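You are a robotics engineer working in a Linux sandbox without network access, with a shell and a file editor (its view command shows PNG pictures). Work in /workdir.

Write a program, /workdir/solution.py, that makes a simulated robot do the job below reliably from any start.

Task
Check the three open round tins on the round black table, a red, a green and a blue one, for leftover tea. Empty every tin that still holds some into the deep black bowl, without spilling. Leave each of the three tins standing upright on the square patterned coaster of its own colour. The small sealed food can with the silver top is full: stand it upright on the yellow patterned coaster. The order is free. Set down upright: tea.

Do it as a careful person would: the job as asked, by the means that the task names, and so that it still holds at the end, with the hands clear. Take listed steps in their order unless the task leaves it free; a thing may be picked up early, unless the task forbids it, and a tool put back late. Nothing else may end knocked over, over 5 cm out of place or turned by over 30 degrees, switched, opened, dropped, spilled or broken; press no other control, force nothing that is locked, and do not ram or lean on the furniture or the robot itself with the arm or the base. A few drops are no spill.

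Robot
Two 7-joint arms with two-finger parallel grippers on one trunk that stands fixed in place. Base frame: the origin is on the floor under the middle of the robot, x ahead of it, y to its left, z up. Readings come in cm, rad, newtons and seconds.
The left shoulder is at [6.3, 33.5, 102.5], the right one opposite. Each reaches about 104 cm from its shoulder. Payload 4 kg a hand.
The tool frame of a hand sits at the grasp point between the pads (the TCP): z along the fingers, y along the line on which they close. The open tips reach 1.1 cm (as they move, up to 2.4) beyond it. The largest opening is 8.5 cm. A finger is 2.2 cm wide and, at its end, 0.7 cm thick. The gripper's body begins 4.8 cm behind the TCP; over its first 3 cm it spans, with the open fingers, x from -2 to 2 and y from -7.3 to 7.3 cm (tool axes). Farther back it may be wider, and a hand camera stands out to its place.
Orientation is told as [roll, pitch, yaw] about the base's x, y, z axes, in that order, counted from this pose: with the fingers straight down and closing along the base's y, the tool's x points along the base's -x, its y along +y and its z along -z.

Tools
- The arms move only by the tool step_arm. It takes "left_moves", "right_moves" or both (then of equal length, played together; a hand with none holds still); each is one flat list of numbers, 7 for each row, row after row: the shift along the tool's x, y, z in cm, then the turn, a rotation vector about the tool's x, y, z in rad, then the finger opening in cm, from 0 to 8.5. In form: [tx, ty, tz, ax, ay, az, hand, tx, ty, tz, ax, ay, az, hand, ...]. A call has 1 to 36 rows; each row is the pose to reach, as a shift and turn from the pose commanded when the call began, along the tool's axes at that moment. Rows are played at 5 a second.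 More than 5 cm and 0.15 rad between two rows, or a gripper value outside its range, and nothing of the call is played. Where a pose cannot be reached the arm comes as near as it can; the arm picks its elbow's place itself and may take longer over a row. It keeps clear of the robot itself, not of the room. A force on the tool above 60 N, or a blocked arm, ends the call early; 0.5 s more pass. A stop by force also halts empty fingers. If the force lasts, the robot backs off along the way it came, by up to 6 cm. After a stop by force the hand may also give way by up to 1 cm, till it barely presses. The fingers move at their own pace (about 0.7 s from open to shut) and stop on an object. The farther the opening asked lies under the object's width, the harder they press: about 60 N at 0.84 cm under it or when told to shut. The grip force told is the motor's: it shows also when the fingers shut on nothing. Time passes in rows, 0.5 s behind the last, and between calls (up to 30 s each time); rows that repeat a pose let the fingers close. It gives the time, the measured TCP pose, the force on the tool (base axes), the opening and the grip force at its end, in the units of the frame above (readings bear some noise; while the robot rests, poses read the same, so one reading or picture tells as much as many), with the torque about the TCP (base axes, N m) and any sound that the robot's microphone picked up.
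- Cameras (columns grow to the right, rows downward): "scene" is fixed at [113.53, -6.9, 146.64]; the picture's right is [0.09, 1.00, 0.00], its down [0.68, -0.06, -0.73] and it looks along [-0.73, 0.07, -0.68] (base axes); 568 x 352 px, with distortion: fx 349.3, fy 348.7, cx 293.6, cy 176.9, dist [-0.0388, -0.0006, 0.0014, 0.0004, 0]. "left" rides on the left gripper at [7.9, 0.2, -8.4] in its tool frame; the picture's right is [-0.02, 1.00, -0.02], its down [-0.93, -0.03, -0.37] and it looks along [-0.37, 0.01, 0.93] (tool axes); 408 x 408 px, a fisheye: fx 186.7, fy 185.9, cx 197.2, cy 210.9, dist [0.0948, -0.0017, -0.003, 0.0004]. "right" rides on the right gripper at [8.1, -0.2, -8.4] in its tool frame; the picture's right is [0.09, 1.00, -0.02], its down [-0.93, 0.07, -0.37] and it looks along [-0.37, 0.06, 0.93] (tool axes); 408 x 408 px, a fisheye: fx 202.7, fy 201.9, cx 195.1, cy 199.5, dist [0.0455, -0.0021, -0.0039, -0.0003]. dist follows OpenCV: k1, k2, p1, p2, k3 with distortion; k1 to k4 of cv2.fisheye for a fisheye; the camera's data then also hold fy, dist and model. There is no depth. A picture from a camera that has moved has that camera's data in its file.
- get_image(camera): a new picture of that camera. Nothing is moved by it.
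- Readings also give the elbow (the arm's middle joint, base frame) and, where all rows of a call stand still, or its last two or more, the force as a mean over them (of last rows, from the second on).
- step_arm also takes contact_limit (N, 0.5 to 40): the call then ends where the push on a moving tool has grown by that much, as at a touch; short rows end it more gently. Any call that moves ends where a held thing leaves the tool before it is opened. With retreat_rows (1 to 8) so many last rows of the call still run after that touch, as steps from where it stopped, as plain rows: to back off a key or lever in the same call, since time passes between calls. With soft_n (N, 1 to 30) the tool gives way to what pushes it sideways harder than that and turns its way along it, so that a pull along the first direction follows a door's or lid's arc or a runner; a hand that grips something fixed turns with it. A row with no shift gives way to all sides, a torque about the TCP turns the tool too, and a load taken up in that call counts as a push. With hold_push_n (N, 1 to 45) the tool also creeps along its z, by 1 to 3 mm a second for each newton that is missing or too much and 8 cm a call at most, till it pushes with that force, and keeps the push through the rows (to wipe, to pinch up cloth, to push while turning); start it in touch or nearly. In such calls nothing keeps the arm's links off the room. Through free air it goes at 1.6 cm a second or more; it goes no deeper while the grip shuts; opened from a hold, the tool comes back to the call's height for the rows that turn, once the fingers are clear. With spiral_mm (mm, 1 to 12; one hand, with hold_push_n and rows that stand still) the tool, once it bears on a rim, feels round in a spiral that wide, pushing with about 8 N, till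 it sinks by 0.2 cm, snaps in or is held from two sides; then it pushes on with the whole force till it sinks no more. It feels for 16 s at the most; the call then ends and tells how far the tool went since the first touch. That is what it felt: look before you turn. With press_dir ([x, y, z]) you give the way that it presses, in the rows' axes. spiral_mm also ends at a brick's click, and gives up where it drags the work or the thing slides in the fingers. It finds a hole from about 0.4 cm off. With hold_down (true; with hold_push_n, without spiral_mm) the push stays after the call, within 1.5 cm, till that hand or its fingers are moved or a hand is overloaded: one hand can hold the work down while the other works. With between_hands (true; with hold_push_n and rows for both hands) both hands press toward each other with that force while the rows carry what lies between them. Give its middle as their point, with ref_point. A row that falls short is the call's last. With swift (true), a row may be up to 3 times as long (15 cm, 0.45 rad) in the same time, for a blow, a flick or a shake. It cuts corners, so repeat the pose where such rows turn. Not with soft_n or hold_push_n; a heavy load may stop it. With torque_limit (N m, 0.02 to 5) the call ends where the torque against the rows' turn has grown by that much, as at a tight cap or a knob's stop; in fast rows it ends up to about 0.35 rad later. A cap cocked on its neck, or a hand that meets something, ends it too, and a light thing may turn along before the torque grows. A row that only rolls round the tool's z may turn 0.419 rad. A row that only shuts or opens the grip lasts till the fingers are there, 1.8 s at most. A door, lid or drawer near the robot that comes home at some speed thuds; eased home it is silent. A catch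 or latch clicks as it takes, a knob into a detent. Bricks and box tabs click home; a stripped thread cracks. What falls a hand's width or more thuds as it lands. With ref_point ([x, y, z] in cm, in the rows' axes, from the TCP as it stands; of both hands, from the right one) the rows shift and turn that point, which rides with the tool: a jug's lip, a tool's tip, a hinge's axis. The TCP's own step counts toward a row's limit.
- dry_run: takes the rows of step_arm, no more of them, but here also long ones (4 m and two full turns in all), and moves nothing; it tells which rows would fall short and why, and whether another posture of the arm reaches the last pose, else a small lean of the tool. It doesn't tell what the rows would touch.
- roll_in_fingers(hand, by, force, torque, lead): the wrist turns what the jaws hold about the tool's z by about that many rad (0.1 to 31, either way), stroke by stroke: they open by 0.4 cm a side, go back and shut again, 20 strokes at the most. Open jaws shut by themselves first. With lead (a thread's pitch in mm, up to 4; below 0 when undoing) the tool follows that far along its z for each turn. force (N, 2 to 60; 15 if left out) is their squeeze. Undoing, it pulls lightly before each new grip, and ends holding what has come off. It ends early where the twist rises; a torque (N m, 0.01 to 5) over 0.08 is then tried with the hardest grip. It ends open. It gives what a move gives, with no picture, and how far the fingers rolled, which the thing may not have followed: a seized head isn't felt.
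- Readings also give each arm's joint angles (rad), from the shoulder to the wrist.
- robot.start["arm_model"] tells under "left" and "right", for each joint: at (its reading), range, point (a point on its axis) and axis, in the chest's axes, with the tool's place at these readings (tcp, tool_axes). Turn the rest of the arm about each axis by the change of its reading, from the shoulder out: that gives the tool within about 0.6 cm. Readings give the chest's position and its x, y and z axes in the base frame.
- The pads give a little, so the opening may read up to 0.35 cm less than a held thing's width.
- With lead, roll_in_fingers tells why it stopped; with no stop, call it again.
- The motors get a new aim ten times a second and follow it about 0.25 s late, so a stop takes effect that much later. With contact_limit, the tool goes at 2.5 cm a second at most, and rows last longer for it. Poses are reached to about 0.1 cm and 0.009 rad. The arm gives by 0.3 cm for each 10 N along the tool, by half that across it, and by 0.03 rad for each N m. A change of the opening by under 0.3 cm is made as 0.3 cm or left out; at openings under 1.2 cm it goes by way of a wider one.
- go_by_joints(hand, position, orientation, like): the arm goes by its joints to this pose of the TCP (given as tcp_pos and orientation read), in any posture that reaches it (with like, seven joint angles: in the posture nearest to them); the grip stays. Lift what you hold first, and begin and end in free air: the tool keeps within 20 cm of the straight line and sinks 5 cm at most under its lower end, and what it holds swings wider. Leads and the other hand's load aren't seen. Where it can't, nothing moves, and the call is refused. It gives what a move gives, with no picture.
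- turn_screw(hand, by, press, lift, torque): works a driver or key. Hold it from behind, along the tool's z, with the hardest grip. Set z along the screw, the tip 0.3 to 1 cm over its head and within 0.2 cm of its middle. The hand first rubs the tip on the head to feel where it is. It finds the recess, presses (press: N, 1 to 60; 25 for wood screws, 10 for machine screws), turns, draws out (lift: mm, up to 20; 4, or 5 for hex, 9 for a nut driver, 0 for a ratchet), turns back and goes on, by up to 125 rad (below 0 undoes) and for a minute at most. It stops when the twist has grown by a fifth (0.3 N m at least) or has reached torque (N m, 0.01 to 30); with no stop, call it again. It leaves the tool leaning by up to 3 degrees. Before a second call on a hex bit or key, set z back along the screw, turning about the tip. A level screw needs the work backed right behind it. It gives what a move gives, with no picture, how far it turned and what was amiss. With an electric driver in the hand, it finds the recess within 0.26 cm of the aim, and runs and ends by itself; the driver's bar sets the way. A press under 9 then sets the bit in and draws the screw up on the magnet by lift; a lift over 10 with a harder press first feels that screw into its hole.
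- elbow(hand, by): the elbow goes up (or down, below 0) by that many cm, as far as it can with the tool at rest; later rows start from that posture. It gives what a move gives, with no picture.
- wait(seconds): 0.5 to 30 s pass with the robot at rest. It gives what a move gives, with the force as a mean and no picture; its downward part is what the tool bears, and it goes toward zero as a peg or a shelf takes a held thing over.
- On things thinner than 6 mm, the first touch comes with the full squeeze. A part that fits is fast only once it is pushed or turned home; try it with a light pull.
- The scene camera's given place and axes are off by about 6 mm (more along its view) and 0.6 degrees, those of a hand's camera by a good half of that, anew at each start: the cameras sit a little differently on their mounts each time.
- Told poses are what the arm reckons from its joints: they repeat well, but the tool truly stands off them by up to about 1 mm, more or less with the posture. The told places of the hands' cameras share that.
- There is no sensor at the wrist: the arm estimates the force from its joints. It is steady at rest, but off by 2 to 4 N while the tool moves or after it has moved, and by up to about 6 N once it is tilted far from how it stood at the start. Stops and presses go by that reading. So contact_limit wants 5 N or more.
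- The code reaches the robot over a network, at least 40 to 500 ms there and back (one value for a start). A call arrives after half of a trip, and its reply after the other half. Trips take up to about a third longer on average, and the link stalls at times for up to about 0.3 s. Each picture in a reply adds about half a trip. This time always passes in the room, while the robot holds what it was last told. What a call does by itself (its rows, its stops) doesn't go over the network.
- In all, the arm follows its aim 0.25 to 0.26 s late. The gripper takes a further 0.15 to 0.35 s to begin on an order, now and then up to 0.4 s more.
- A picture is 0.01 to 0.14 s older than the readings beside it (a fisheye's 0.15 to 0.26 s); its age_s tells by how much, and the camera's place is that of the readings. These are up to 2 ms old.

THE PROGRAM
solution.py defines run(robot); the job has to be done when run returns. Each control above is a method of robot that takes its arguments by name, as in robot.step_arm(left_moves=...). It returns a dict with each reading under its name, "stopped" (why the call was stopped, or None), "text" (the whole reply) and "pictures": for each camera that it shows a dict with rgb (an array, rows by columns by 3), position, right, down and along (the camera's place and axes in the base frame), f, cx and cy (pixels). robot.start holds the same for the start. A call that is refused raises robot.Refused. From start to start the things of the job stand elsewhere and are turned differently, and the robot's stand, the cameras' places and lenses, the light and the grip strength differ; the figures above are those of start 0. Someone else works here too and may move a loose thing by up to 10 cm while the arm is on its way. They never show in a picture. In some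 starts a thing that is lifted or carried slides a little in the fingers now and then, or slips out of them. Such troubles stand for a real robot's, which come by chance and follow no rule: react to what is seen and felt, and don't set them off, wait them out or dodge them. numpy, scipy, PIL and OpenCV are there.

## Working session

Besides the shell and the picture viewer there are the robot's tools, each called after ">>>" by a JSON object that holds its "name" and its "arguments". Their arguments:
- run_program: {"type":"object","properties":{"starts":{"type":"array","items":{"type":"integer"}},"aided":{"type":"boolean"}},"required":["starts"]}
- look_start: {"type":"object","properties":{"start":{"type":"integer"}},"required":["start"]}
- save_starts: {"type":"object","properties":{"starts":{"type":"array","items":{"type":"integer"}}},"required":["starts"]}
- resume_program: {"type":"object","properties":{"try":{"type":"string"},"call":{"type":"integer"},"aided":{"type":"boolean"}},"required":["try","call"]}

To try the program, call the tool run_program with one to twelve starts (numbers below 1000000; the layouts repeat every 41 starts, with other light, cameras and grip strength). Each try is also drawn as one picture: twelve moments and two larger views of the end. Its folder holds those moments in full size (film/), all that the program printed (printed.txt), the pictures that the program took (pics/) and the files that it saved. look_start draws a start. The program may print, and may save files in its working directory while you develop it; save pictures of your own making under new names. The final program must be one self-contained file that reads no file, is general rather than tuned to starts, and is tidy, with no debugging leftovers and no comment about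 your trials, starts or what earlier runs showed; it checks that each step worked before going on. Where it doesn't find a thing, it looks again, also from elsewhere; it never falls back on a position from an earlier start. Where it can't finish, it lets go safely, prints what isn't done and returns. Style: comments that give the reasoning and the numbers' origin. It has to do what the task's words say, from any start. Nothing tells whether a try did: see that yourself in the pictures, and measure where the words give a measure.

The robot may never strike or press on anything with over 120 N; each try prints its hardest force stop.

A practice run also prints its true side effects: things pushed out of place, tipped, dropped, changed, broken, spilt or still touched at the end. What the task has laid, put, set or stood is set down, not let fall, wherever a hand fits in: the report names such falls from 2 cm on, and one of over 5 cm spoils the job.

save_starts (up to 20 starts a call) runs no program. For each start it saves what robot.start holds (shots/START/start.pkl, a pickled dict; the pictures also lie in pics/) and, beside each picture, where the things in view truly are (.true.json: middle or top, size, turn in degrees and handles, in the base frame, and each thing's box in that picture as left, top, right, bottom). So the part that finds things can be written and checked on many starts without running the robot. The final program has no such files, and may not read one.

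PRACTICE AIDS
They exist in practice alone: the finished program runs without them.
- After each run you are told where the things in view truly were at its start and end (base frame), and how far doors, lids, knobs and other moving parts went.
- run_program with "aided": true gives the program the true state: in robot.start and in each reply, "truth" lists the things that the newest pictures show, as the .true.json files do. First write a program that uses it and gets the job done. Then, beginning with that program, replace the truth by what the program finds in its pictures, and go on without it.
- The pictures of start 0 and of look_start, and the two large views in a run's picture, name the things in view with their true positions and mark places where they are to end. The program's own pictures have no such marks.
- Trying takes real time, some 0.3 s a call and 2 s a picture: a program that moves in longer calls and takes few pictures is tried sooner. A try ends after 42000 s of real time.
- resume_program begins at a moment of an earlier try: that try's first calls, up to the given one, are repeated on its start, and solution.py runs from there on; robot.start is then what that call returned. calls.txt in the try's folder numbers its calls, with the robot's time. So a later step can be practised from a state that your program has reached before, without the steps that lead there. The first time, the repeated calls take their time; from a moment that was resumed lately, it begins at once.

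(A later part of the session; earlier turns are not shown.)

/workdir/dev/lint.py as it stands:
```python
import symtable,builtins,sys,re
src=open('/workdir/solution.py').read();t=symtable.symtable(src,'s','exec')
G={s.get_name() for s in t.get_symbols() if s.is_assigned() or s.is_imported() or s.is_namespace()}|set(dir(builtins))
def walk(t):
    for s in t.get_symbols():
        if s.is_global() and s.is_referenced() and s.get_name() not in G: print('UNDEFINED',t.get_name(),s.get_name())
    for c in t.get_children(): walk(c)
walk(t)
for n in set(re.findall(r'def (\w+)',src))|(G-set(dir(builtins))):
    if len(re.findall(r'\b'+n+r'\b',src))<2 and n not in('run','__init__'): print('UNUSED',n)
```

```bash
cd /workdir; md5sum solution.py; ls; ls dev shots | head -120; cat src/e_plan.py
```

```text
4ff59ff5573d93e23d3bf1f6e44628b5  solution.py
build.sh
dev
pics
runs
shots
solution.py
src
start0
view
dev:
ds.py
fault.py
geo.py
jl.py
lint.py
mont.py
pm.py
s1.py
s2.py
s3.py
s4.py
s5.py
sub.py
sum.py
t1.py
t10.py
t11.py
t12.py
t13.py
t14.py
t15.py
t16.py
t17.py
t2.py
t3.py
t4.py
t5.py
t6.py
t7.py
t8.py
t9.py
v1.py
wrap.py

shots:
0
1
10
100
101
11
12
13
14
15
16
17
18
19
2
3
4
5
6
7
8
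82
83
84
85
86
87
88
89
9
90
91
92
93
94
95
96
97
98
99
# ------------------------------------------------------------------------------- planning

TURNS = np.arange(-110, 111, 10) * DEG      # headings to try, from the bearing of the place
LOOK_TILT = 20 * DEG    # a tin would have to be within 1.4 cm of full to run over at this tilt
FLOW_TILT = 70 * DEG    # where the last 2 cm of tea reach the lip
DRAIN_TILT = 100 * DEG  # a straight wall drains just past level
POUR_TILT = 115 * DEG   # allows for the tin turning in the fingers
PEEK_LEAN = 5 * DEG     # at this lean the camera looks straight down, past whatever the hand holds
TOO_DEAR = 10.0         # the cost from which a plan is ruled out


def penalty(share):
    """Cost of using up this share of a margin: mild below 1, prohibitive beyond."""
    return np.maximum(share, 0) ** 2 + TOO_DEAR * (share > 1)


def in_space(poses, points):
    """Points given in the tool frame, for each of the poses."""
    return poses[..., None, :3] + points @ np.swapaxes(tool_axes(poses), -1, -2)


def stances(table, arm, hold, top):
    """For each of TURNS, the pose that holds a thing standing with its top here, and its cost."""
    poses = np.array([hold.pose_for(top, arm.bearing(top) + turn) for turn in TURNS])
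    room = table.clearance(in_space(poses, HAND), hold.name)
    tight = (3.0 - room) / 2.3      # 3 cm of room is plenty, 0.7 cm the least
    # The elbow swings out the way the wrist does, and on the left there may be a wall.
    wrist_y = poses[:, 1] - arm.hand_length * tool_axes(poses)[:, 1, 2]
    wide = (wrist_y - table.middle[1] - table.radius + 4) / 10
    return poses, penalty(tight) + penalty(arm.strain(poses)) + penalty(wide)


def free_spots(table, arm, hold):
    """Poses that stand the held thing on bare table without turning it, the nearest first."""
    off_coaster = np.sqrt(2) * COASTER_HALF + hold.radius
    spots = [spot for spot in level_grid(table.middle, table.radius, 3.0, table.z).reshape(-1, 3)
             if apart(spot, table.middle) < table.radius - hold.radius - 1
             and all(apart(spot, middle) > off_coaster for middle in table.coasters.values())]
    poses = [hold.pose_for(table.standing(hold.name, spot), arm.pose[3]) for spot in spots]
    return sorted((pose for pose in poses if arm.strain(pose) < 1
                   and table.clearance(in_space(pose, hold.with_hand()), hold.name) > 1),
                  key=lambda pose: apart(pose, arm.pose))


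def tipping_poses(table, arm, hold, turn, tilts):
    """Poses that tip the held tin toward the camera's side, its lip 5 cm over the bowl's middle.

    Tipped that way the fingers stay out of the stream. The heading starts at turn from the arm's
    bearing and swings round, so that the wrist ends on the robot's side of the bowl, in reach.
    """
    bowl = table.tops["bowl"]
    headings = np.interp(tilts, [0, FLOW_TILT], [arm.bearing(bowl) + turn, arm.inward * 150 * DEG])
    poses = np.c_[np.zeros((len(tilts), 3)), headings, hold.lean - tilts]
    # The stream carries on a little, so the lip stays short of the middle.
    lip = hold.top + hold.radius * hold.ahead
    poses[:, :3] = bowl - 1.5 * unit(headings) + 5 * UP - tool_axes(poses) @ lip
    return poses


def lowered(table, hold, poses, room=2.0):
    """The poses at the least heights that leave tin and hand that much room over all else."""
    points = in_space(poses, hold.with_hand())
    lifts = [np.where(np.linalg.norm(points[..., :2] - top[:2], axis=-1) < SIZE[name][0] + 1.5,
                      top[2] - points[..., 2], -np.inf).max(-1)
             for name, top in table.tops.items() if name != hold.name]
    return poses + np.outer(np.max(lifts, 0) + room, [0, 0, 1, 0, 0])


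@dataclass
class Plan:
    """How a thing is to be taken to its coaster."""
    name: str
    pour: bool
    arm: Arm
    lean: float
    pick_turn: float
    put_turn: float

    def pick_pose(self, table):
        top = table.standing(self.name, table.tops[self.name])
        return Hold.planned(self.name, self.lean).pose_for(top, self.arm.bearing(top) + self.pick_turn)

    def put_pose(self, table, hold):
        top = table.goal(self.name)
        return hold.pose_for(top, self.arm.bearing(top) + self.put_turn)

    def peek_pose(self, table, aside=(0, 0, 0)):
        top = table.goal(self.name)
        return self.arm.vantage(top + aside, table.z + CARRY + 1,
                                self.arm.bearing(top) + self.put_turn, PEEK_LEAN)

    def way_out(self, table):
        """The poses from over the thing's place to the end of the pour, if there is one."""
        start = table.high(self.pick_pose(table))
        if not self.pour:
            return start[None]
        tipping = tipping_poses(table, self.arm, Hold.planned(self.name, self.lean), self.pick_turn,
                                np.linspace(0, POUR_TILT, 36))
        return np.vstack([line(start, tipping[0]), tipping])

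    def way_home(self, table):
        """The poses from there to the coaster."""
        hold = Hold.planned(self.name, self.lean)
        parts = [tipping_poses(table, self.arm, hold, self.put_turn, np.linspace(POUR_TILT, 0, 36))
                 if self.pour else self.way_out(table)]
        put = self.put_pose(table, hold)
        for pose in (self.peek_pose(table), table.high(put), put):
            parts.append(line(parts[-1][-1], pose))
        return np.vstack(parts)


def sketch_plans(table, arm, name, pour):
    """(cost, plan) for every lean and pair of headings, judged with the elbow up all the way."""
    for lean in np.arange(20 if pour else 5, 41, 5) * DEG:
        hold = Hold.planned(name, lean)
        picks, pick_costs = stances(table, arm, hold, table.tops[name])
        puts, put_costs = stances(table, arm, hold, table.goal(name))
        if pour:
            ways = np.array([tipping_poses(table, arm, hold, turn, np.linspace(0, POUR_TILT, 24))
                             for turn in TURNS])
        else:
            ways = np.linspace(picks[:, None], puts[None], 9, axis=2)
            ways[..., 2] = table.z + CARRY
        way_costs = penalty(arm.strain(ways).max(-1)) + 0.02 * np.ptp(ways[..., 3], axis=-1)
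        costs = np.add.outer(pick_costs, put_costs)
        costs += np.add.outer(way_costs, way_costs) if pour else way_costs
        # With more lean the camera sees into the tin, and the lip gets lower over the bowl.
        costs += (0.3 if pour else 0.05) * ((lean - 35 * DEG) / (15 * DEG)) ** 2
        for (i, j), cost in np.ndenumerate(costs):
            yield cost, Plan(name, pour, arm, lean, TURNS[i], TURNS[j])


def choose_plan(table, arms, name, failed):
    """The best plan for a thing, preferably unlike the failed ones.

    The elbow drifts while the arm follows rows, so the best sketches are rehearsed joint by joint.
    """
    def dislike(plan):
        return sum(0.3 + 0.3 * (abs(plan.pick_turn - other.pick_turn) < 25 * DEG)
                   + 0.3 * (abs(plan.put_turn - other.put_turn) < 25 * DEG)
                   for other in failed if other.name == name and other.arm is plan.arm)

    def rehearsed(arm, angles, poses):
        angles, slack, leftmost = arm.rehearse(angles, poses)
        return angles, penalty((0.4 - slack) / 0.35) + penalty((leftmost - arm.left_bound + 3) / 3)

    sketches = sorted(((cost + dislike(plan), plan) for arm in arms
                       for cost, plan in sketch_plans(table, arm, name, table.tea[name])),
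                      key=lambda pair: pair[0])
    best_cost, best, outward, budget = TOO_DEAR, None, {}, 200
    for cost, plan in sketches:
        if cost + 0.1 > best_cost or budget <= 0:
            break
        grasp = (plan.arm.name, plan.lean, plan.pick_turn)
        if grasp not in outward:
            way = plan.way_out(table)
            outward[grasp] = rehearsed(plan.arm, plan.arm.posture(way[0]), way)
            budget -= 1
        angles, extra = outward[grasp]
        if cost + extra + 0.1 < best_cost:
            cost += extra + rehearsed(plan.arm, angles, plan.way_home(table))[1]
            budget -= 1
            if cost < best_cost:
                best_cost, best = cost, plan
    if best is None:
        raise Trouble("there is no room or reach to move it")
    return best
```

```bash
cd /workdir; cat src/d_table.py; cat dev/t2.py; cat dev/t9.py; cat build.sh
```

```text
# ------------------------------------------------------------------------------- the table

SURE = 0.5      # a thing counts as seen if over half of the ring in sight looks like its rim
MOVED = 1.5     # one slanting view places a thing within 1 cm, so beyond this it has been moved
CARRY = 22.5    # TCP over the table at which a held tin's foot clears the bowl by 4 cm


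class Table:
    """What is known of the table and of the things on it."""

    def __init__(self, views, ahead):
        """A first idea from the views: the table is as high as makes the coasters their true size."""
        def best_matches(z):
            return [c for view in views for c in coaster_candidates(view, ahead, 42, z)[:2]]

        self.z, matches = max(((z, best_matches(z)) for z in np.arange(60.0, 86.0, 2.5)),
                              key=lambda pair: sum(c[0] for c in pair[1]))
        if not matches:
            raise Trouble("no coaster in sight")
        self.middle, self.radius = find_table(views, np.mean([c[1] for c in matches], 0), self.z)
        self.coasters = {}      # colour: middle of its upper face
        self.coaster_turns = {}
        self.tops = {}          # name: middle of the thing's top
        self.tea = {"can": False}               # name: whether it holds tea, once looked into
        self.drained = dict.fromkeys(TINS, 0)   # name: how often it was tipped past level

    def balanced(self, view):
        view.balance(level_grid(self.middle, 0.7 * self.radius, 1.0, self.z))
        return view

    def see_coasters(self, view):
        """Note the coasters that are in full view, and give their colours."""
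        found = find_coasters(view, self.middle, self.radius + 3, self.z + COASTER_THICK)
        for colour, (middle, turn) in found.items():
            self.coasters[colour], self.coaster_turns[colour] = middle, turn
        return list(found)

    def sightings(self, view):
        """(view, colour, pixel of its middle) for each coaster in full view."""
        return [(view, colour, view.project(self.coasters[colour])) for colour in self.see_coasters(view)]

    def see(self, view, name, near=None):
        """Note where the thing stands, and what a tin holds, if the view shows it. Tells whether so."""
        # It may have been moved by 10 cm since it was last seen.
        evidence, top = find_upright([view], name, self.tops[name] if near is None else near, 14, self.z)
        if evidence < SURE or apart(top, self.middle) > self.radius + 1:
            return False
        self.tops[name] = top
        self.see_tea(view, name, top)
        return True

    def see_tea(self, view, name, top, axis=UP):
        """Tea that was seen counts until the tin is drained; what outlasts two drainings is a stain."""
        if name in TINS and (self.drained[name] or not self.tea.get(name)):
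            tea = self.drained[name] < 2 and holds_tea(view, name, top, axis)
            if tea is not None:
                self.tea[name] = tea

    def see_all(self, views):
        """Note the table's edge, and each thing on whose place the views agree."""
        self.middle, self.radius = find_table(views, self.middle, self.z)
        for name in SIZE:
            evidence, top = find_upright(views, name, self.middle, self.radius, self.z)
            if evidence > SURE:
                self.tops[name] = top

    def see_moves(self, view, but=None):
        """Keep up with things that were moved, as far as the view shows them steeply enough."""
        for name, top in self.tops.items():
            in_sight = view.at(circle(top, SIZE[name][0])[None])[1].mean()
            if name != but and in_sight > 0.5 and apart(top, view.eye) < 1.3 * (view.eye[2] - top[2]):
                self.see(view, name)
                if apart(self.tops[name], top) < MOVED:
                    self.tops[name] = top

    def on_coaster(self, view, name):
        """Whether the view shows the thing upright, and its coaster under it."""
        colour = COASTER_OF[name]
        if colour not in self.coasters or name not in self.tops or not self.see(view, name):
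            return False
        beside = view.without([cylinder(other, top, margin=0.3) for other, top in self.tops.items()])
        return (apart(self.tops[name], self.coasters[colour]) < 1.2
                and coaster_shows(beside, colour, self.coasters[colour], self.coaster_turns[colour]))

    def calibrate(self, arms, sightings):
        """Find how the cameras truly sit on the hands, and the table's height.

        The told mounts are off by 3 mm or more, and a tin leaves only 4.5 mm to each finger. The
        right mounts are those with which all views agree on where the coasters' middles are.
        """
        if len(sightings) < 8:
            raise Trouble("too few coasters in sight to place anything by")
        spread = np.tile([0.4, 0.4, 0.4, 0.007, 0.007, 0.007], len(arms))   # as the cameras are specified

        def misses(p):
            for arm, error in zip(arms, p[9:].reshape(-1, 6)):
                arm.mount_error[:] = error
            self.z = p[0]
            places = dict(zip(HUE, np.c_[p[1:9].reshape(4, 2), np.full(4, self.z + COASTER_THICK)]))
            self.coasters = {colour: places[colour] for colour in self.coasters}
            pixels = [view.project(places[colour]) - pixel for view, colour, pixel in sightings]
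            return np.r_[np.ravel(pixels) / 0.4, p[9:] / spread]    # 0.4 px is the arm's own 1 mm

        start = np.r_[self.z, np.ravel([self.coasters.get(c, self.middle)[:2] for c in HUE]), 0 * spread]
        p = least_squares(misses, start, loss="soft_l1", x_scale="jac").x
        p = least_squares(misses, p, loss="cauchy", f_scale=3.0, x_scale="jac").x
        misses(p)       # leaves mounts, height and coasters as fitted

    def standing(self, name, place):
        """Where the thing's top is if it stands on the table under this place."""
        return np.r_[place[:2], self.z + SIZE[name][1]]

    def goal(self, name):
        """Where the thing's top is to end."""
        return self.coasters[COASTER_OF[name]] + SIZE[name][1] * UP

    def high(self, pose):
        return at_height(pose, self.z + CARRY)

    def clearance(self, points, ignore):
        """Least distance from each set of points to the things, taken as solid cylinders."""
        # Furniture may stand beside the table on the left, up to a worktop's height above it.
        gaps = [np.hypot((self.middle[1] + self.radius + 2.5 - points[..., 1]).clip(0),
                         (points[..., 2] - self.z - 20).clip(0))]
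        for name, top in self.tops.items():
            if name != ignore:
                beside = np.linalg.norm(points[..., :2] - top[:2], axis=-1) - SIZE[name][0]
                gaps.append(np.hypot(beside.clip(0), (points[..., 2] - top[2]).clip(0)))
        return np.min(gaps, 0).min(-1)


# ------------------------------------------------------------------------------- the held thing

GRIP_DEPTH = 2.6        # TCP under the rim: the pads bear fully, and the rim stays clear of the palm


@dataclass
class Hold:
    """How a thing sits in the hand."""
    name: str
    top: np.ndarray     # middle of its top, in the tool frame
    lean: float         # the hand's lean at which it is upright
    radius: float       # of its rim

    @classmethod
    def planned(cls, name, lean):
        return cls(name, GRIP_DEPTH * np.array([np.sin(lean), 0, -np.cos(lean)]), lean, rim_radius(name))

    @property
    def axis(self):
        return np.array([np.sin(self.lean), 0, -np.cos(self.lean)])

    @property
    def ahead(self):
        """The thing's own level direction toward the camera's side, in the tool frame."""
        return np.array([np.cos(self.lean), 0, np.sin(self.lean)])

    def outline(self, margin=0.0):
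        return cylinder(self.name, self.top, self.axis, margin)

    def with_hand(self):
        return np.vstack([HAND, self.outline()])

    def pose_for(self, top, heading):
        """The hand's pose that has the thing upright with its top here."""
        pose = np.r_[0, 0, 0, heading, self.lean]
        pose[:3] = top - tool_axes(pose) @ self.top
        return pose

    def _arc(self, first, last):
        """Outward directions round the thing, between two angles in degrees from its front."""
        turn = np.linspace(first, last, 40)[:, None] * DEG
        return np.cos(turn) * self.ahead + np.sin(turn) * [0, 1, 0]

    def as_seen(self, view, empty):
        """This hold of a tin, as the view shows it. Its turn in the fingers shows only if it is empty."""
        hold = self._slid(view)
        if empty:
            turned = hold._turned(view)._slid(view)._turned(view)       # each measure builds on the other
            # A tipped tin's weight pulls its foot down, toward less lean; the measure is good to a degree.
            if turned.lean < self.lean - 1.2 * DEG:
                return turned
        return hold

    def _slid(self, view):
        """This hold, shifted to where the view shows the painted rim round the bare inside."""
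        outward, top = self._arc(-125, 125), self.top       # the palm hides the rest of the rim
        between_pads = ((-2.0, 2.0), (-0.5, 0.5), (-4.3, 0.9))      # ahead, across, up: beyond, it is lost
        for box, step in ((between_pads, 0.12), (((-0.12, 0.12),) * 3, 0.03)):  # a wall's width, then finer
            tops = top + box_points(box, step) @ [self.ahead, [0, 1, 0], self.axis]
            rim, inside = (view.at(view.from_tool(tops[:, None] + radius * outward))[0]
                           for radius in (self.radius, self.radius - 0.25))
            marks = np.tanh((paint_share(rim, self.name) - paint_share(inside, self.name)) / 0.1).mean(1)
            top = tops[marks.argmax()]
        return replace(self, top=top) if marks.max() > 0.5 else self

    def _turned(self, view):
        """This hold, turned to where the view shows the dark crease round the tin's floor."""
        holds = [replace(self, lean=self.lean + turn) for turn in np.arange(-30, 10, 0.5) * DEG]
        creases = view.from_tool(np.array([hold.top - (SIZE[self.name][1] - 0.25) * hold.axis
                                           + (self.radius - 0.25) * hold._arc(130, 230) for hold in holds]))
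        light = np.log(view.at(creases)[0].mean(-1) + 5)
        dip = gaussian_filter1d(light, 6, axis=0) - gaussian_filter1d(light, 1.5, axis=0)
        dip *= through_mouth(view, self.name, view.from_tool(self.top), view.tool_axes @ self.axis, creases)
        dip = np.percentile(dip, 30, axis=1)        # unlike a shadow, the crease runs along the whole arc
        dip[:10] = dip[-10:] = 0                    # the filter is lopsided at the ends
        return holds[dip.argmax()] if dip.max() > 0.035 else self       # grain makes dips of 3 %


exec(open('/workdir/dev/ds.py').read())
NM=['red','bowl','c_red','green','c_green','blue','c_blue','can','c_yellow']
def setup(s):
    d=load(s);T=dict(zip(NM,truth(s)));z=T['bowl']['foot_top_z'][0]
    rb=types.SimpleNamespace(start=d);arms=[Arm(rb,h) for h in('left','right')]
    tb=Table.__new__(Table);tb.z=z;tb.radius=28
    tb.middle=find_table([a.view(d) for a in arms],np.array(T['bowl']['centre']),z)[0]
    tb.tops={n:np.r_[T[n]['centre'][:2],T[n]['foot_top_z'][1]] for n in SIZE}
    tb.coasters={c:np.r_[T['c_'+c]['centre'][:2],z+.5] for c in HUE}
    tb.tea=dict(red=True,green=True,blue=False,can=False)
    for a in arms: a.left_bound=max(a.left_bound,tb.middle[1]+43)
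    return tb,arms
if __name__=='__main__':
  for s in range(0,20):
    tb,arms=setup(s);tb.tea['blue']=len(sys.argv)>1
    o=f'{s:2d} ';t0=time.time()
    for n in ('can','blue','green','red'):
        try:
            p=choose_plan(tb,arms,n,[])
            o+=f'| {n[0]} {p.info[0]:4.2f}/{p.info[1]:4.2f}/{200-p.info[2]:<3d} {p.arm.name[0]} l{p.lean/DEG:2.0f} {p.pick_turn/DEG:4.0f} {p.put_turn/DEG:4.0f} '
        except Trouble: o+=f'| {n} NONE '
        tb.tops[n]=tb.goal(n)
    print(o,round(time.time()-t0,1))
__name__='x';exec(open('/workdir/dev/t2.py').read())
rng=np.random.default_rng(1);bad=0;N=0;W=[]
for s in range(20):
    tb,arms=setup(s);T0=dict(tb.tops)
    for rep in range(12):
        who=['blue','can','blue','can','green','red'][rep%6]
        for _ in range(1000):
            p=T0[who]+rng.uniform(3,10)*unit(np.float64(rng.uniform(0,7)));r=SIZE[who][0]
            if apart(p,tb.middle)<28-r and all(apart(p,t)>r+SIZE[n][0]+.5 for n,t in T0.items() if n!=who) and all(apart(p,c)>r+4.6 for c in tb.coasters.values()): break
        else: continue
        tb.tops=dict(T0);tb.tops[who]=p;todo=list(ORDER);w=0;N+=1
        for rnd in range(3):
            for n in list(todo):
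                try: w=max(w,choose_plan(tb,arms,n,[]).info[0]);tb.tops[n]=tb.goal(n);todo.remove(n)
                except Trouble: pass
        W.append(w)
        if todo: bad+=1;print(s,who,p[:2],(p-tb.middle)[:2],todo,{n:round(apart(p,t)-r-SIZE[n][0],1) for n,t in tb.tops.items() if n!=who})
print(bad,N,np.percentile(W,[50,90,99]))
#!/bin/bash
cd /workdir; cat src/[a-z]_*.py > solution.py
for w in "$@"; do cat dev/$w.py >> solution.py; done
python3 -c "import ast;ast.parse(open('solution.py').read())"
python3 dev/lint.py
```

```bash
cd /workdir; cat src/f_job.py
```

```text
# ------------------------------------------------------------------------------- the job

ORDER = ("can", "blue", "green", "red")     # any will do; what is blocked waits for the next round
HOVER = 14.0        # TCP over the table for the last look: the open fingers clear the bowl by 1 cm
SQUEEZE = 1.2       # under the nominal width: the full grip, even if the thing is 5 % slimmer
# Views for the calibration, which needs the hand turned and leant in many ways:
# (turn from the bearing in degrees, lean in degrees, height, cm beyond the middle, cm inward).
SURVEY = ((130, 0, 30, 0, 0), (80, 25, 20, 6, -4), (20, 30, 30, 8, 0), (-30, 5, 20, -4, 0),
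          (-75, 15, 28, 0, 4))
SPARE_SURVEY = ((-50, 25, 24, 10, 8), (0, 10, 24, -10, 0), (50, 10, 34, 4, -8))


class Job:
    """The steps of the job. One arm works at a time, while the other one is parked."""

    def __init__(self, robot):
        self.robot = robot
        self.arms = [Arm(robot, "left"), Arm(robot, "right")]
        self.table = None
        self.hold = None            # what the working hand holds
        self.taken_from = None      # the pose at which that was gripped
        self.unsure = set(TINS)     # things that need a look from straight above
        self.failed = []            # plans that did not work out
        self.done = set()

    # ------------------------------------------------------------------- looking

    def rise(self):
        if self.table and self.arm.pose[2] < self.table.z + (CARRY if self.hold else CARRY - 3):
            self.arm.move(self.table.high(self.arm.pose), 2.0 if self.hold else 3.0)

    def travel(self, arm, pose):
        """Bring an empty hand to a high pose, with the other arm out of its way."""
        self.rise()
        for other in self.arms:
            if other is not arm:
                other.travel(other.parking)
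        self.arm = arm
        arm.travel(pose)

    def look(self):
        """A view from where the hand is. What it holds is checked, then left out of the view."""
        view = self.table.balanced(self.arm.look())
        if not self.hold:
            return view
        self.see_held(view)
        return view.without([view.from_tool(self.hold.outline(0.2))])

    def see_held(self, view):
        if not self.arm.grips():
            raise Trouble("it has left the fingers")
        if self.hold.name in TINS:
            hold = self.hold = self.hold.as_seen(view, empty=not self.table.tea[self.hold.name])
            if abs(self.arm.pose[4] - hold.lean) < 15 * DEG:    # in a tipped tin, tea hides in a corner
                self.table.see_tea(view, hold.name, view.from_tool(hold.top), view.tool_axes @ hold.axis)

    def look_down(self, place):
        """A view from over a place, by the working arm unless the other one gets clearly nearer."""
        def miss(choice):
            arm, pose = choice
            return round(apart(in_space(pose, CAMERA_IN_TOOL)[0], place)) + 2 * (arm is not self.arm)

        self.travel(*min(((arm, arm.vantage(place, self.table.z + CARRY, arm.bearing(place), lean * DEG))
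                          for arm in self.arms for lean in (15, 25, 35)), key=miss))
        return self.look()

    def look_round(self, near):
        """Views from over a place, if one is given, and then from over all parts of the table."""
        table = self.table
        places = [table.middle, *circle(table.middle, 0.62 * table.radius, count=7)]
        if near is not None:
            places = [near, *sorted(places, key=lambda place: apart(place, near))]
        return (self.look_down(place) for place in places)

    def locate(self, name):
        """Find a thing standing upright, and look into it if it is a tin."""
        table = self.table
        if not any(table.see(view, name, view.eye) for view in self.look_round(table.tops.get(name))):
            raise Trouble(f"{LABEL[name]} is nowhere to be seen standing")
        if name in TINS and name not in table.tea:
            table.see(self.look_down(table.tops[name]), name)
            table.tea.setdefault(name, True)    # in doubt, tipping an empty tin does no harm
        self.unsure.discard(name)

    def locate_coaster(self, colour):
        views = self.look_round(None)
        if not any(colour in self.table.see_coasters(view) for view in views):
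            raise Trouble(f"the {colour} coaster is nowhere to be seen")

    def first_views(self):
        """Get a first idea of the table, from where the hands are or else from over the work."""
        ahead = np.array([55.0, 0.0, 0.0])      # the middle of what both arms reach
        views = [arm.view(self.robot.start) for arm in self.arms]
        try:
            self.table = Table(views, ahead)
        except Trouble:
            for arm in self.arms:
                self.travel(arm, arm.vantage(ahead, arm.shoulder[2] + 10, arm.bearing(ahead), 20 * DEG))
                views.append(arm.look())
            self.table = Table(views, ahead)
        return [self.table.balanced(view) for view in views]

    def survey(self):
        """Find the table, calibrate the cameras on the coasters, and see what stands where."""
        first, views = self.first_views(), []
        table = self.table
        sightings = [sighting for view in first for sighting in table.sightings(view)]
        for arm in self.arms:
            out, enough = arm.bearing(table.middle), len(sightings) + 8
            for k, (turn, lean, height, beyond, inward) in enumerate(SURVEY + SPARE_SURVEY):
                if k >= len(SURVEY) and len(sightings) >= enough:
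                    break
                place = table.middle + beyond * unit(out) + inward * unit(out + arm.inward * 90 * DEG)
                heading = out + arm.inward * turn * DEG
                self.travel(arm, arm.vantage(place, table.z + height, heading, lean * DEG))
                views.append(self.look())
                sightings += table.sightings(views[-1])
        table.calibrate(self.arms, sightings)
        table.see_all(views)
        for arm in self.arms:       # an elbow may pass over what stands next to the table, no farther
            arm.left_bound = max(arm.left_bound, table.middle[1] + table.radius + 15)
        self.unsure |= set(SIZE) - set(table.tops)

    def confirm(self, name):
        """Check that the thing stands on its coaster, and that it is empty if it is a tin."""
        table = self.table
        top = table.tops[name]
        # From straight above a tin hides its coaster, so look from a little nearer the robot.
        away = np.arctan2(top[1], top[0])
        views = (self.look_down(top - 8 * unit(away + side * DEG)) for side in (40, -40))
        if not any(table.on_coaster(view, name) for view in views):
            raise Trouble("it is not seen standing on its coaster")
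        if table.tea[name]:
            raise Trouble("tea is left in it")

    # ------------------------------------------------------------------- handling

    def approach(self, name):
        """Hover over the thing, with a plan that still suits what is seen from there."""
        table = self.table
        for _ in range(4):
            plan = choose_plan(table, self.arms, name, self.failed)
            pose, believed = plan.pick_pose(table), dict(table.tops)
            self.travel(plan.arm, table.high(pose))
            table.see_moves(self.look())
            self.arm.move(at_height(pose, table.z + HOVER), 3.0)
            view = self.look()
            table.see_moves(view, but=name)
            if not table.see(view, name):
                self.locate(name)
            elif (table.tea[name] == plan.pour
                  and all(apart(top, believed[other]) < 1.0 for other, top in table.tops.items())):
                return plan
        raise Trouble("things don't stay where they were seen")

    def check_hold(self):
        """A tin that has slid halfway off the pads has to be gripped afresh."""
        hold = self.hold
        if hold.top @ hold.axis < GRIP_DEPTH - 1.5 or abs(hold.top @ hold.ahead) > 1.2:
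            raise Trouble("it sits too far out in the fingers")

    def pick_up(self, plan):
        table, arm, name = self.table, self.arm, plan.name
        pose = plan.pick_pose(table)
        arm.move(at_height(pose, arm.pose[2]))
        # The force estimate wanders by up to 4 N, so a touch begins at twice that.
        if arm.feel(pose, 1.0, 8) and arm.pose[2] > pose[2] + 0.5:
            raise Trouble("the hand met something on its way down")
        arm.set_opening(2 * SIZE[name][0] - SQUEEZE)
        if not arm.grips():
            raise Trouble("the fingers closed on nothing")
        self.hold, self.taken_from = Hold.planned(name, plan.lean), arm.pose
        self.rise()
        self.look()
        self.check_hold()
        if table.tea[name] and not plan.pour:
            raise Trouble("it holds tea after all")

    def tipping(self, turn, tilts, room=2.0):
        poses = tipping_poses(self.table, self.arm, self.hold, turn, tilts)
        return lowered(self.table, self.hold, poses, room)

    def bring_over_bowl(self, turn):
        """Hold the tin over the bowl, tipped just enough for the camera to see the bowl past it."""
        table, arm = self.table, self.arm
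        for _ in range(3):
            believed = table.tops["bowl"]
            poses = self.tipping(turn, np.linspace(0, LOOK_TILT, 11), 4.0)
            arm.move(poses[0], 2.0)
            arm.follow(poses)
            if not table.see(self.look(), "bowl"):
                break
            if apart(table.tops["bowl"], believed) < MOVED:
                return
        raise Trouble("the bowl is not where it was")

    def pour(self, plan):
        """Tip the held tin over the bowl until its floor is seen bare."""
        table, arm = self.table, self.arm
        for turn, end in ((plan.pick_turn, POUR_TILT), (plan.put_turn, POUR_TILT + 10 * DEG)):
            self.bring_over_bowl(turn)
            self.check_hold()
            # At 10 degrees a second or less the tea doesn't slosh, and its stream stays thin.
            tilts = np.r_[np.arange(LOOK_TILT, FLOW_TILT, 2 * DEG), np.linspace(FLOW_TILT, end, 26)]
            poses = self.tipping(turn, tilts)
            arm.move(poses[0], 1.0)
            arm.follow(poses)
            arm.rest(2.0)
            # The way back leaves more room, in case the tin has slid meanwhile.
            tilts = np.r_[np.arange(end, FLOW_TILT, -5 * DEG), np.linspace(FLOW_TILT, 0, 36)]
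            arm.follow(self.tipping(plan.put_turn, tilts, np.interp(tilts, [FLOW_TILT, end], [4.0, 2.0])))
            view, lean = table.balanced(arm.look()), self.hold.lean
            self.hold = self.hold.as_seen(view, empty=True)
            # The last film of tea is too pale to be seen, so the tilt that the tin truly had counts too.
            if end - (lean - self.hold.lean) > DRAIN_TILT:
                table.drained[plan.name] += 1
                self.see_held(view)
                if not table.tea[plan.name]:
                    return
        raise Trouble("tea is left in it")

    def set_down(self, pose):
        """Lower the held thing toward this pose until it stands, let go, and draw back."""
        arm = self.arm
        if apart(arm.pose, pose) > 1.5 or arm.pose[2] > pose[2] + 8:
            self.rise()
            arm.move(self.table.high(pose), 2.5)
        # The pads cover 4 cm of it, so it can't have slid by more. That much goes by feel, at 1 cm/s.
        arm.move(at_height(pose, min(arm.pose[2], pose[2] + 4)), 2.0)
        touched_at = np.inf
        for _ in range(10):
            if not arm.feel(at_height(pose, pose[2] - 2), 0.2, 6):
                raise Trouble("nothing bears it where it was to stand")
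            # An early touch counts only once it has come twice at the same height.
            if arm.pose[2] < pose[2] + 0.6 or arm.pose[2] > touched_at - 0.4:
                break
            touched_at = arm.pose[2]
        self.let_go()

    def let_go(self):
        if self.hold:
            self.table.tops[self.hold.name] = self.table.standing(self.hold.name, self.arm.pose)
            self.hold = None
        if self.arm.opening != OPEN:
            self.arm.set_opening(OPEN)
        self.rise()

    def put_on_coaster(self, plan):
        table, colour = self.table, COASTER_OF[plan.name]
        for aside in (np.zeros(3), *circle(np.zeros(3), 8.0, count=4)):
            self.arm.move(plan.peek_pose(table, aside), 2.5)
            view = self.look()
            table.see_moves(view, but=plan.name)
            if colour in table.see_coasters(view):
                break
        else:
            del table.coasters[colour]
            raise Trouble(f"the {colour} coaster is covered or gone")
        pose = plan.put_pose(table, self.hold)
        if table.clearance(in_space(pose, self.hold.with_hand()), plan.name) < 0.3:
            raise Trouble(f"there is no room at the {colour} coaster")
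        self.set_down(pose)

    def handle(self, name):
        """Take one thing to its coaster, by way of the bowl if it holds tea."""
        if COASTER_OF[name] not in self.table.coasters:
            self.locate_coaster(COASTER_OF[name])
        for thing in ("bowl", name):
            if thing in self.unsure:
                self.locate(thing)
        plan = self.approach(name)
        try:
            self.pick_up(plan)
            if plan.pour:
                self.pour(plan)
            self.put_on_coaster(plan)
        except Trouble:
            self.failed.append(plan)
            raise
        self.confirm(name)

    # ------------------------------------------------------------------- when a step fails

    def put_back(self):
        """Stand the held thing where it was taken from, or else on a free spot nearby."""
        table, arm, hold = self.table, self.arm, self.hold
        if arm.pose[4] < PEEK_LEAN - 10 * DEG:      # caught while pouring
            arm.move(at_height(arm.pose, max(arm.pose[2], table.z + CARRY)), 1.0)
            arm.move(np.r_[arm.pose[:4], PEEK_LEAN], 1.0)
        back = hold.pose_for(table.standing(hold.name, self.taken_from), self.taken_from[3])
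        for pose in [back, *free_spots(table, arm, hold)[:3]]:
            try:
                self.set_down(pose)
                return
            except (Trouble, self.robot.Refused):
                arm.rest(0.5)
                if not arm.grips():
                    return
        raise Trouble(f"there is nowhere to set {LABEL[hold.name]} down, so it is kept rather than dropped")

    def attempt(self, step, name):
        """Tell whether a step works. If not, the hand is left empty, open and clear of the things."""
        try:
            step(name)
            return True
        except (Trouble, self.robot.Refused) as trouble:
            print(f"Trouble with {LABEL[name]}: {trouble}")
        self.arm.rest(0.5)
        if self.hold and self.arm.grips():
            self.put_back()
        self.let_go()
        self.unsure |= {name, "bowl"}
        return False

    def work(self):
        self.survey()
        table = self.table
        for name in [name for name in SIZE if name in self.unsure]:
            self.attempt(self.locate, name)
        # What fails is left for the next round, by when its neighbours may have made room.
        for _ in range(4):
            for name in ORDER:
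                if name not in self.done and any(self.attempt(self.handle, name) for _ in range(2)):
                    self.done.add(name)
            view = self.look_down(table.middle)
            self.done = {name for name in ORDER if name in self.done
                         and (table.on_coaster(view, name) or self.attempt(self.confirm, name))}
            if len(self.done) == len(ORDER):
                break
        self.travel(self.arm, self.arm.parking)


def run(robot):
    job = Job(robot)
    try:
        job.work()
    except (Trouble, robot.Refused) as trouble:
        print(f"Giving up: {trouble}")
    for name in ORDER:
        if name not in job.done:
            full = name in TINS and (job.table is None or job.table.tea.get(name, True))
            print(f"Not done: {LABEL[name]} is not on the {COASTER_OF[name]} coaster"
                  + (", and may still hold tea" if full else ""))
```

```bash
cd /workdir; cat src/a_head.py src/c_arm.py
```

```text
"""Empty the tea tins into the bowl, then stand the tins and the food can on their coasters.

Both hand cameras first survey the table and are calibrated on the coasters' patterns. Then, one
thing at a time, a hand looks again from just above it, grips it near the top, tips it over the bowl
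if it holds tea, sets it on its coaster by feel, and checks the result in a new picture. A step that
fails leaves the hand empty, and the thing is looked for and handled afresh.

Lengths are in cm, angles in rad, places in the base frame unless a name says otherwise.
"""
from copy import copy
from dataclasses import dataclass, replace

import cv2
import numpy as np
from scipy.ndimage import gaussian_filter1d
from scipy.optimize import least_squares
from scipy.spatial.transform import Rotation
from scipy.special import ndtr

DEG = np.pi / 180
UP = np.array([0.0, 0.0, 1.0])

TINS = ("red", "green", "blue")
LABEL = {"red": "the red tin", "green": "the green tin", "blue": "the blue tin",
         "can": "the food can", "bowl": "the bowl"}
COASTER_OF = {"red": "red", "green": "green", "blue": "blue", "can": "yellow"}

# Nominal (radius, height) of the round things. The fits allow for some percent more or less.
SIZE = {"red": (3.8, 10.0), "green": (3.8, 10.0), "blue": (3.8, 10.0),
        "can": (3.4, 8.2), "bowl": (9.5, 11.0)}
COASTER_HALF, COASTER_THICK = 4.4, 0.5
# Half diagonals of a coaster's nested diamonds: centre spot, inner field, dark band, cream band.
DIAMONDS = (1.03, 2.18, 3.0, 3.87)
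# Hue of each paint in degrees, once the table top is balanced to grey.
HUE = {"red": 5.0, "yellow": 43.0, "green": 138.0, "blue": 218.0}


def unit(heading):
    """The level unit vector with this heading."""
    return np.stack([np.cos(heading), np.sin(heading), np.zeros_like(heading)], -1)


def apart(a, b):
    """Distance between two places, seen from above."""
    return float(np.hypot(a[0] - b[0], a[1] - b[1]))


def circle(centre, radius, axis=UP, count=72):
    """Points on a circle in space."""
    u = np.cross(axis, [0.0, 1.0, 0.0] if abs(axis[1]) < 0.9 else UP)
    u /= np.linalg.norm(u)
    turn = np.linspace(0, 2 * np.pi, count, endpoint=False)[:, None]
    return centre + radius * (np.cos(turn) * u + np.sin(turn) * np.cross(axis, u))


def cylinder(name, top, axis=UP, margin=0.0):
    """Points on the wall of the named thing."""
    radius, height = SIZE[name]
    return np.vstack([circle(top - depth * axis, radius + margin, axis, 20)
                      for depth in np.linspace(0, height, 8)])


def box_points(box, step):
    """A lattice of points that fills the box ((x0, x1), (y0, y1), (z0, z1))."""
    ticks = [np.linspace(lo, hi, int(abs(hi - lo) / step) + 2) for lo, hi in box]
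    return np.stack(np.meshgrid(*ticks), -1).reshape(-1, 3)


# ------------------------------------------------------------------------------- the arms
#
# A pose is [x, y, z, heading, lean]. The line on which the fingers close is always level; the
# fingers lean from straight down toward the heading, and the camera rides on that side.

class Trouble(Exception):
    """A step did not work out."""


def tool_axes(pose):
    """The tool's x, y and z axes as columns, for one pose or an array of them."""
    ahead, lean = unit(pose[..., 3]), pose[..., 4, None]
    x = ahead * np.cos(lean) + UP * np.sin(lean)
    z = ahead * np.sin(lean) - UP * np.cos(lean)
    return np.stack([x, np.cross(z, x), z], -1)


def at_height(pose, z):
    return np.r_[pose[:2], z, pose[3:]]


def line(start, goal, pace=4.5):
    """Rows from one pose to another that ease in and out, at up to pace cm (and 0.14 rad) a row."""
    change = goal - start
    rows = max(np.linalg.norm(change[:3]) / pace, np.linalg.norm(change[3:]) / 0.14)
    steps = np.convolve(np.ones(int(rows) + 1), np.ones(4))
    return start + np.outer(np.cumsum(steps) / steps.sum(), change)


def hand_outline():
    """Points of the open hand in the tool frame: by its data sheet and from side views of it."""
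    half = [((-1.1, 1.1), (4.2, 5.2), (-2.4, 1.5)),         # finger
            ((-1.4, 1.4), (4.2, 6.8), (-4.8, -2.4)),        # knuckle
            ((-2.0, 2.0), (0.0, 7.3), (-8.3, -4.8)),        # linkage
            ((-3.8, 3.8), (0.0, 3.8), (-20.0, -8.3)),       # body
            ((-5.6, -3.8), (0.0, 1.6), (-11.5, -7.7)),      # box at the back
            ((6.8, 10.2), (0.0, 1.6), (-11.5, -8.2)),       # camera
            ((3.8, 7.6), (0.0, 4.7), (-16.5, -12.8))]       # housing behind the camera
    points = np.vstack([box_points(box, 1.6) for box in half])
    return np.vstack([points, points * [1, -1, 1]])


HAND = hand_outline()
CAMERA_IN_TOOL = np.array([8.0, 0.0, -8.4])
ZERO_AXES = np.diag([-1.0, 1.0, -1.0])      # the tool's axes at orientation [0, 0, 0]
OPEN = 8.5
MOST_ROWS = 36


class Arm:
    """One arm: keeps track of its commanded pose and turns poses into rows of step_arm."""

    def __init__(self, robot, name):
        self.robot, self.name = robot, name
        self.inward = 1.0 if name == "right" else -1.0      # sign of headings toward the other arm
        self.reading = robot.start
        self.model = robot.start["arm_model"][name]
        joints = np.array(self.model["point"])
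        self.shoulder = joints[1] + robot.start["chest position"]
        self.upper_arm = np.linalg.norm(joints[3] - joints[1])
        self.forearm = np.linalg.norm(joints[5] - joints[3])
        self.hand_length = np.linalg.norm(self.model["tcp"] - joints[5])
        # High over its own side, where neither the other arm nor the view of the table meets it.
        self.parking = np.r_[self.shoulder + [62, 4 * self.inward, 38], 4 * DEG * self.inward, 55 * DEG]
        self.left_bound = abs(self.shoulder[1]) + 4     # the robot's own width is known to be free
        self.mount_error = np.zeros(6)
        self.opening = OPEN
        self.pose = None
        self._take_measured_pose()

    def read(self, what):
        return np.array(self.reading[f"{self.name}_{what}"], float)

    def _measured_axes(self):
        return Rotation.from_euler("xyz", self.read("orientation")).as_matrix() @ ZERO_AXES

    def _take_measured_pose(self):
        tcp, self.axes = self.read("tcp_pos"), self._measured_axes()
        heading = np.arctan2(self.axes[0, 1], -self.axes[1, 1])
        lean = np.arctan2(self.axes[2, 0], -self.axes[2, 2])
        # The last joint turns half a turn either way from where the camera faces away from the shoulder.
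        outward = np.arctan2(*(tcp - self.shoulder)[1::-1])
        self.pose = np.r_[tcp, outward + (heading - outward + np.pi) % (2 * np.pi) - np.pi, lean]

    def posture(self, poses):
        """The joint angles that reach poses with the elbow up, as near as the links allow."""
        axes = tool_axes(poses)
        fingers = axes[..., 2]
        wrist = poses[..., :3] - self.hand_length * fingers - self.shoulder
        span, bearing = np.linalg.norm(wrist, axis=-1), np.arctan2(wrist[..., 1], wrist[..., 0])
        rise, out = np.arcsin(wrist[..., 2] / span), unit(bearing)
        upper, fore = (np.arccos(((a * a + span * span - b * b) / (2 * a * span)).clip(-1, 1))
                       for a, b in ((self.upper_arm, self.forearm), (self.forearm, self.upper_arm)))
        slope = (rise - fore)[..., None]
        forearm = out * np.cos(slope) + UP * np.sin(slope)
        under = out * np.sin(slope) - UP * np.cos(slope)
        swing = np.arctan2((np.cross(out, UP) * fingers).sum(-1), (under * fingers).sum(-1))
        bend = np.arccos((forearm * fingers).sum(-1).clip(-1, 1))
        roll = np.arctan2((forearm * axes[..., 1]).sum(-1), (forearm * axes[..., 0]).sum(-1))
        return np.stack([self.inward * bearing, np.pi / 2 - rise - upper, 0 * span, upper + fore,
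                         self.inward * swing, bend, self.inward * roll], -1)

    def strain(self, poses):
        """How awkward poses are: 0 is easy, and 1 is close to a joint's end or a singularity."""
        _, shoulder, _, elbow, swing, bend, roll = np.moveaxis(self.posture(poses), -1, 0)
        # (angle, where it starts to be awkward, where it ends)
        limits = [(shoulder, 0.3, 0.0), (elbow, 0.9, 0.4), (elbow, 2.1, 2.45), (bend, 1.7, 2.0),
                  (bend, 0.4, -0.1), (np.abs(swing), 1.3, 2.6), (np.abs(roll), 2.0, 2.8)]
        return np.max([((angle - easy) / (end - easy)).clip(0) for angle, easy, end in limits], 0)

    def _links(self, angles):
        """TCP, tool axes, and the joints' points and axes at these joint angles."""
        turn, shift = np.eye(3), np.array(self.robot.start["chest position"])
        points, axes = [], []
        for point, axis, angle in zip(np.array(self.model["point"]), np.array(self.model["axis"]),
                                      angles - self.model["at"]):
            points.append(turn @ point + shift)
            axes.append(turn @ axis)
            step = cv2.Rodrigues(axis * angle)[0]
            turn, shift = turn @ step, shift + turn @ (point - step @ point)
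        return (turn @ self.model["tcp"] + shift, turn @ np.transpose(self.model["tool_axes"]),
                np.array(points), np.array(axes))

    def rehearse(self, angles, poses):
        """Go through poses in thought, as the arm does: turning the joints as little as it can.

        Gives the angles at the end, how near a joint gets to its end, and how far left a joint gets.
        """
        low, high = np.transpose(self.model["range"])
        slack, leftmost = np.inf, -np.inf
        for pose, aim in zip(poses, tool_axes(poses)):
            for _ in range(2):
                tcp, tool, points, axes = self._links(angles)
                jacobian = np.vstack([np.cross(axes, tcp - points).T / 100, axes.T])
                miss = np.r_[(pose[:3] - tcp) / 100, cv2.Rodrigues(aim @ tool.T)[0].ravel()]
                angles = angles + jacobian.T @ np.linalg.solve(jacobian @ jacobian.T + 1e-4 * np.eye(6), miss)
            slack = min(slack, *(angles - low), *(high - angles))
            leftmost = max(leftmost, points[3:, 1].max())
        return angles, slack, leftmost

    def _rows(self, poses):
        shifts = (poses[:, :3] - self.pose[:3]) @ self.axes
        turns = Rotation.from_matrix(self.axes.T @ tool_axes(poses)).as_rotvec()
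        for k in range(1, len(turns)):      # a turn past half a circle has to go on the same way round
            if np.linalg.norm(turns[k] - turns[k - 1]) > np.pi:
                turns[k] *= 1 - 2 * np.pi / np.linalg.norm(turns[k])
        rows = np.c_[shifts, turns, np.full(len(poses), self.opening)]
        return {f"{self.name}_moves": rows.ravel().tolist()}

    def _off_the_wall(self, poses):
        now, later = (self.rehearse(self.read("joint angles"), part)[2] for part in (poses[:1], poses))
        return later < max(self.left_bound, now + 0.1)

    def _in_reach(self, poses):
        some = np.linspace(len(poses) - 1, 0, min(len(poses), MOST_ROWS)).astype(int)[::-1]
        return "fall short" not in self.robot.dry_run(**self._rows(poses[some]))["text"]

    def _arrive(self, goal):
        """Note where a call that aimed at the goal has left the arm. Gives what went amiss, or None."""
        self.pose, self.axes = goal.copy(), tool_axes(goal)
        miss = np.linalg.norm(self.read("tcp_pos") - goal[:3])
        twist = Rotation.from_matrix(self.axes.T @ self._measured_axes()).magnitude()
        if self.reading["stopped"] or miss > 0.4 or twist > 0.03:     # 3 to 4 times the arm's accuracy
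            self._take_measured_pose()
        return self.reading["stopped"] or ("the arm fell short" if miss > 1.5 or twist > 0.1 else None)

    def play(self, poses, **options):
        """Go through the poses, one to a row. Gives why the arm stopped early, or None."""
        for first in range(0, len(poses), MOST_ROWS):
            part = poses[first:first + MOST_ROWS]
            self.reading = self.robot.step_arm(**self._rows(part), **options)
            stopped = self._arrive(part[-1])
            if stopped:
                return stopped
        return None

    def follow(self, poses):
        """Go through free air; any stop is trouble."""
        if not (self._off_the_wall(poses) and self._in_reach(poses)):
            # The elbow swings out as the hand turns: set it up, if need be on the way again.
            self.reading = self.robot.elbow(hand=self.name, by=20)
            if not self._off_the_wall(poses) and len(poses) > 3:
                for half in np.array_split(poses, 2):
                    self.follow(half)
                return
            if not (self._off_the_wall(poses) and self._in_reach(poses)):
                raise Trouble(f"the {self.name} arm can't reach {np.round(poses[-1, :3])}")
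        stopped = self.play(poses)
        if stopped:
            raise Trouble(stopped)

    def move(self, goal, pace=4.5):
        if np.abs(goal - self.pose).max() > 0.01:
            self.follow(line(self.pose, goal, pace))

    def feel(self, goal, pace, force):
        """Go toward the goal until the hand bears on something with this force. Tells whether it did."""
        poses = line(self.pose, goal, pace)
        if not self._in_reach(poses):
            raise Trouble(f"the {self.name} arm can't reach {np.round(goal[:3])}")
        stopped = self.play(poses, contact_limit=force)
        if stopped and "as much as was asked" not in stopped:
            raise Trouble(stopped)
        return bool(stopped)

    def travel(self, goal):
        """Take the empty hand from one high pose to another, and end with the elbow up.

        Rows would let the elbow drift from trip to trip, so this goes by the joints if it can.
        """
        if np.abs(goal - self.pose).max() < 0.01:
            return
        orientation = Rotation.from_matrix(tool_axes(goal) @ ZERO_AXES).as_euler("xyz")
        try:
            self.reading = self.robot.go_by_joints(hand=self.name, position=goal[:3].tolist(),
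                                                   orientation=orientation.tolist(),
                                                   like=self.posture(goal).tolist())
        except self.robot.Refused:
            self.move(goal)
            return
        stopped = self._arrive(goal)
        if stopped:
            raise Trouble(stopped)

    def set_opening(self, opening):
        self.opening = opening
        self.reading = self.robot.step_arm(**{f"{self.name}_moves": [0, 0, 0, 0, 0, 0, opening] * 2})

    def grips(self):
        """Fingers that have reached the opening they were told hold nothing."""
        return self.read("opening") > self.opening + 0.3

    def rest(self, seconds):
        self.reading = self.robot.wait(seconds=seconds)

    def look(self):
        self.rest(0.5)      # a picture is up to 0.26 s old, and has to show the arm at rest
        return self.view(self.robot.get_image(camera=self.name))

    def view(self, reply):
        return View(reply["pictures"][self.name], self.mount_error,
                    self.read("tcp_pos"), self._measured_axes(), float(self.read("opening")))

    def vantage(self, target, z, heading, lean):
        """A pose at height z with the camera over the target, or as near as is easy to reach."""
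        pose = np.r_[0, 0, z, heading, lean]
        pose[:2] = target[:2] - (tool_axes(pose) @ CAMERA_IN_TOOL)[:2]
        moves = np.array(sorted(range(-40, 41), key=abs))
        poses = pose + np.outer(moves, np.r_[unit(self.bearing(pose)), 0, 0])
        return poses[np.maximum(self.strain(poses), 0.7).argmin()]

    def bearing(self, place):
        return np.arctan2(place[1] - self.shoulder[1], place[0] - self.shoulder[0])
```

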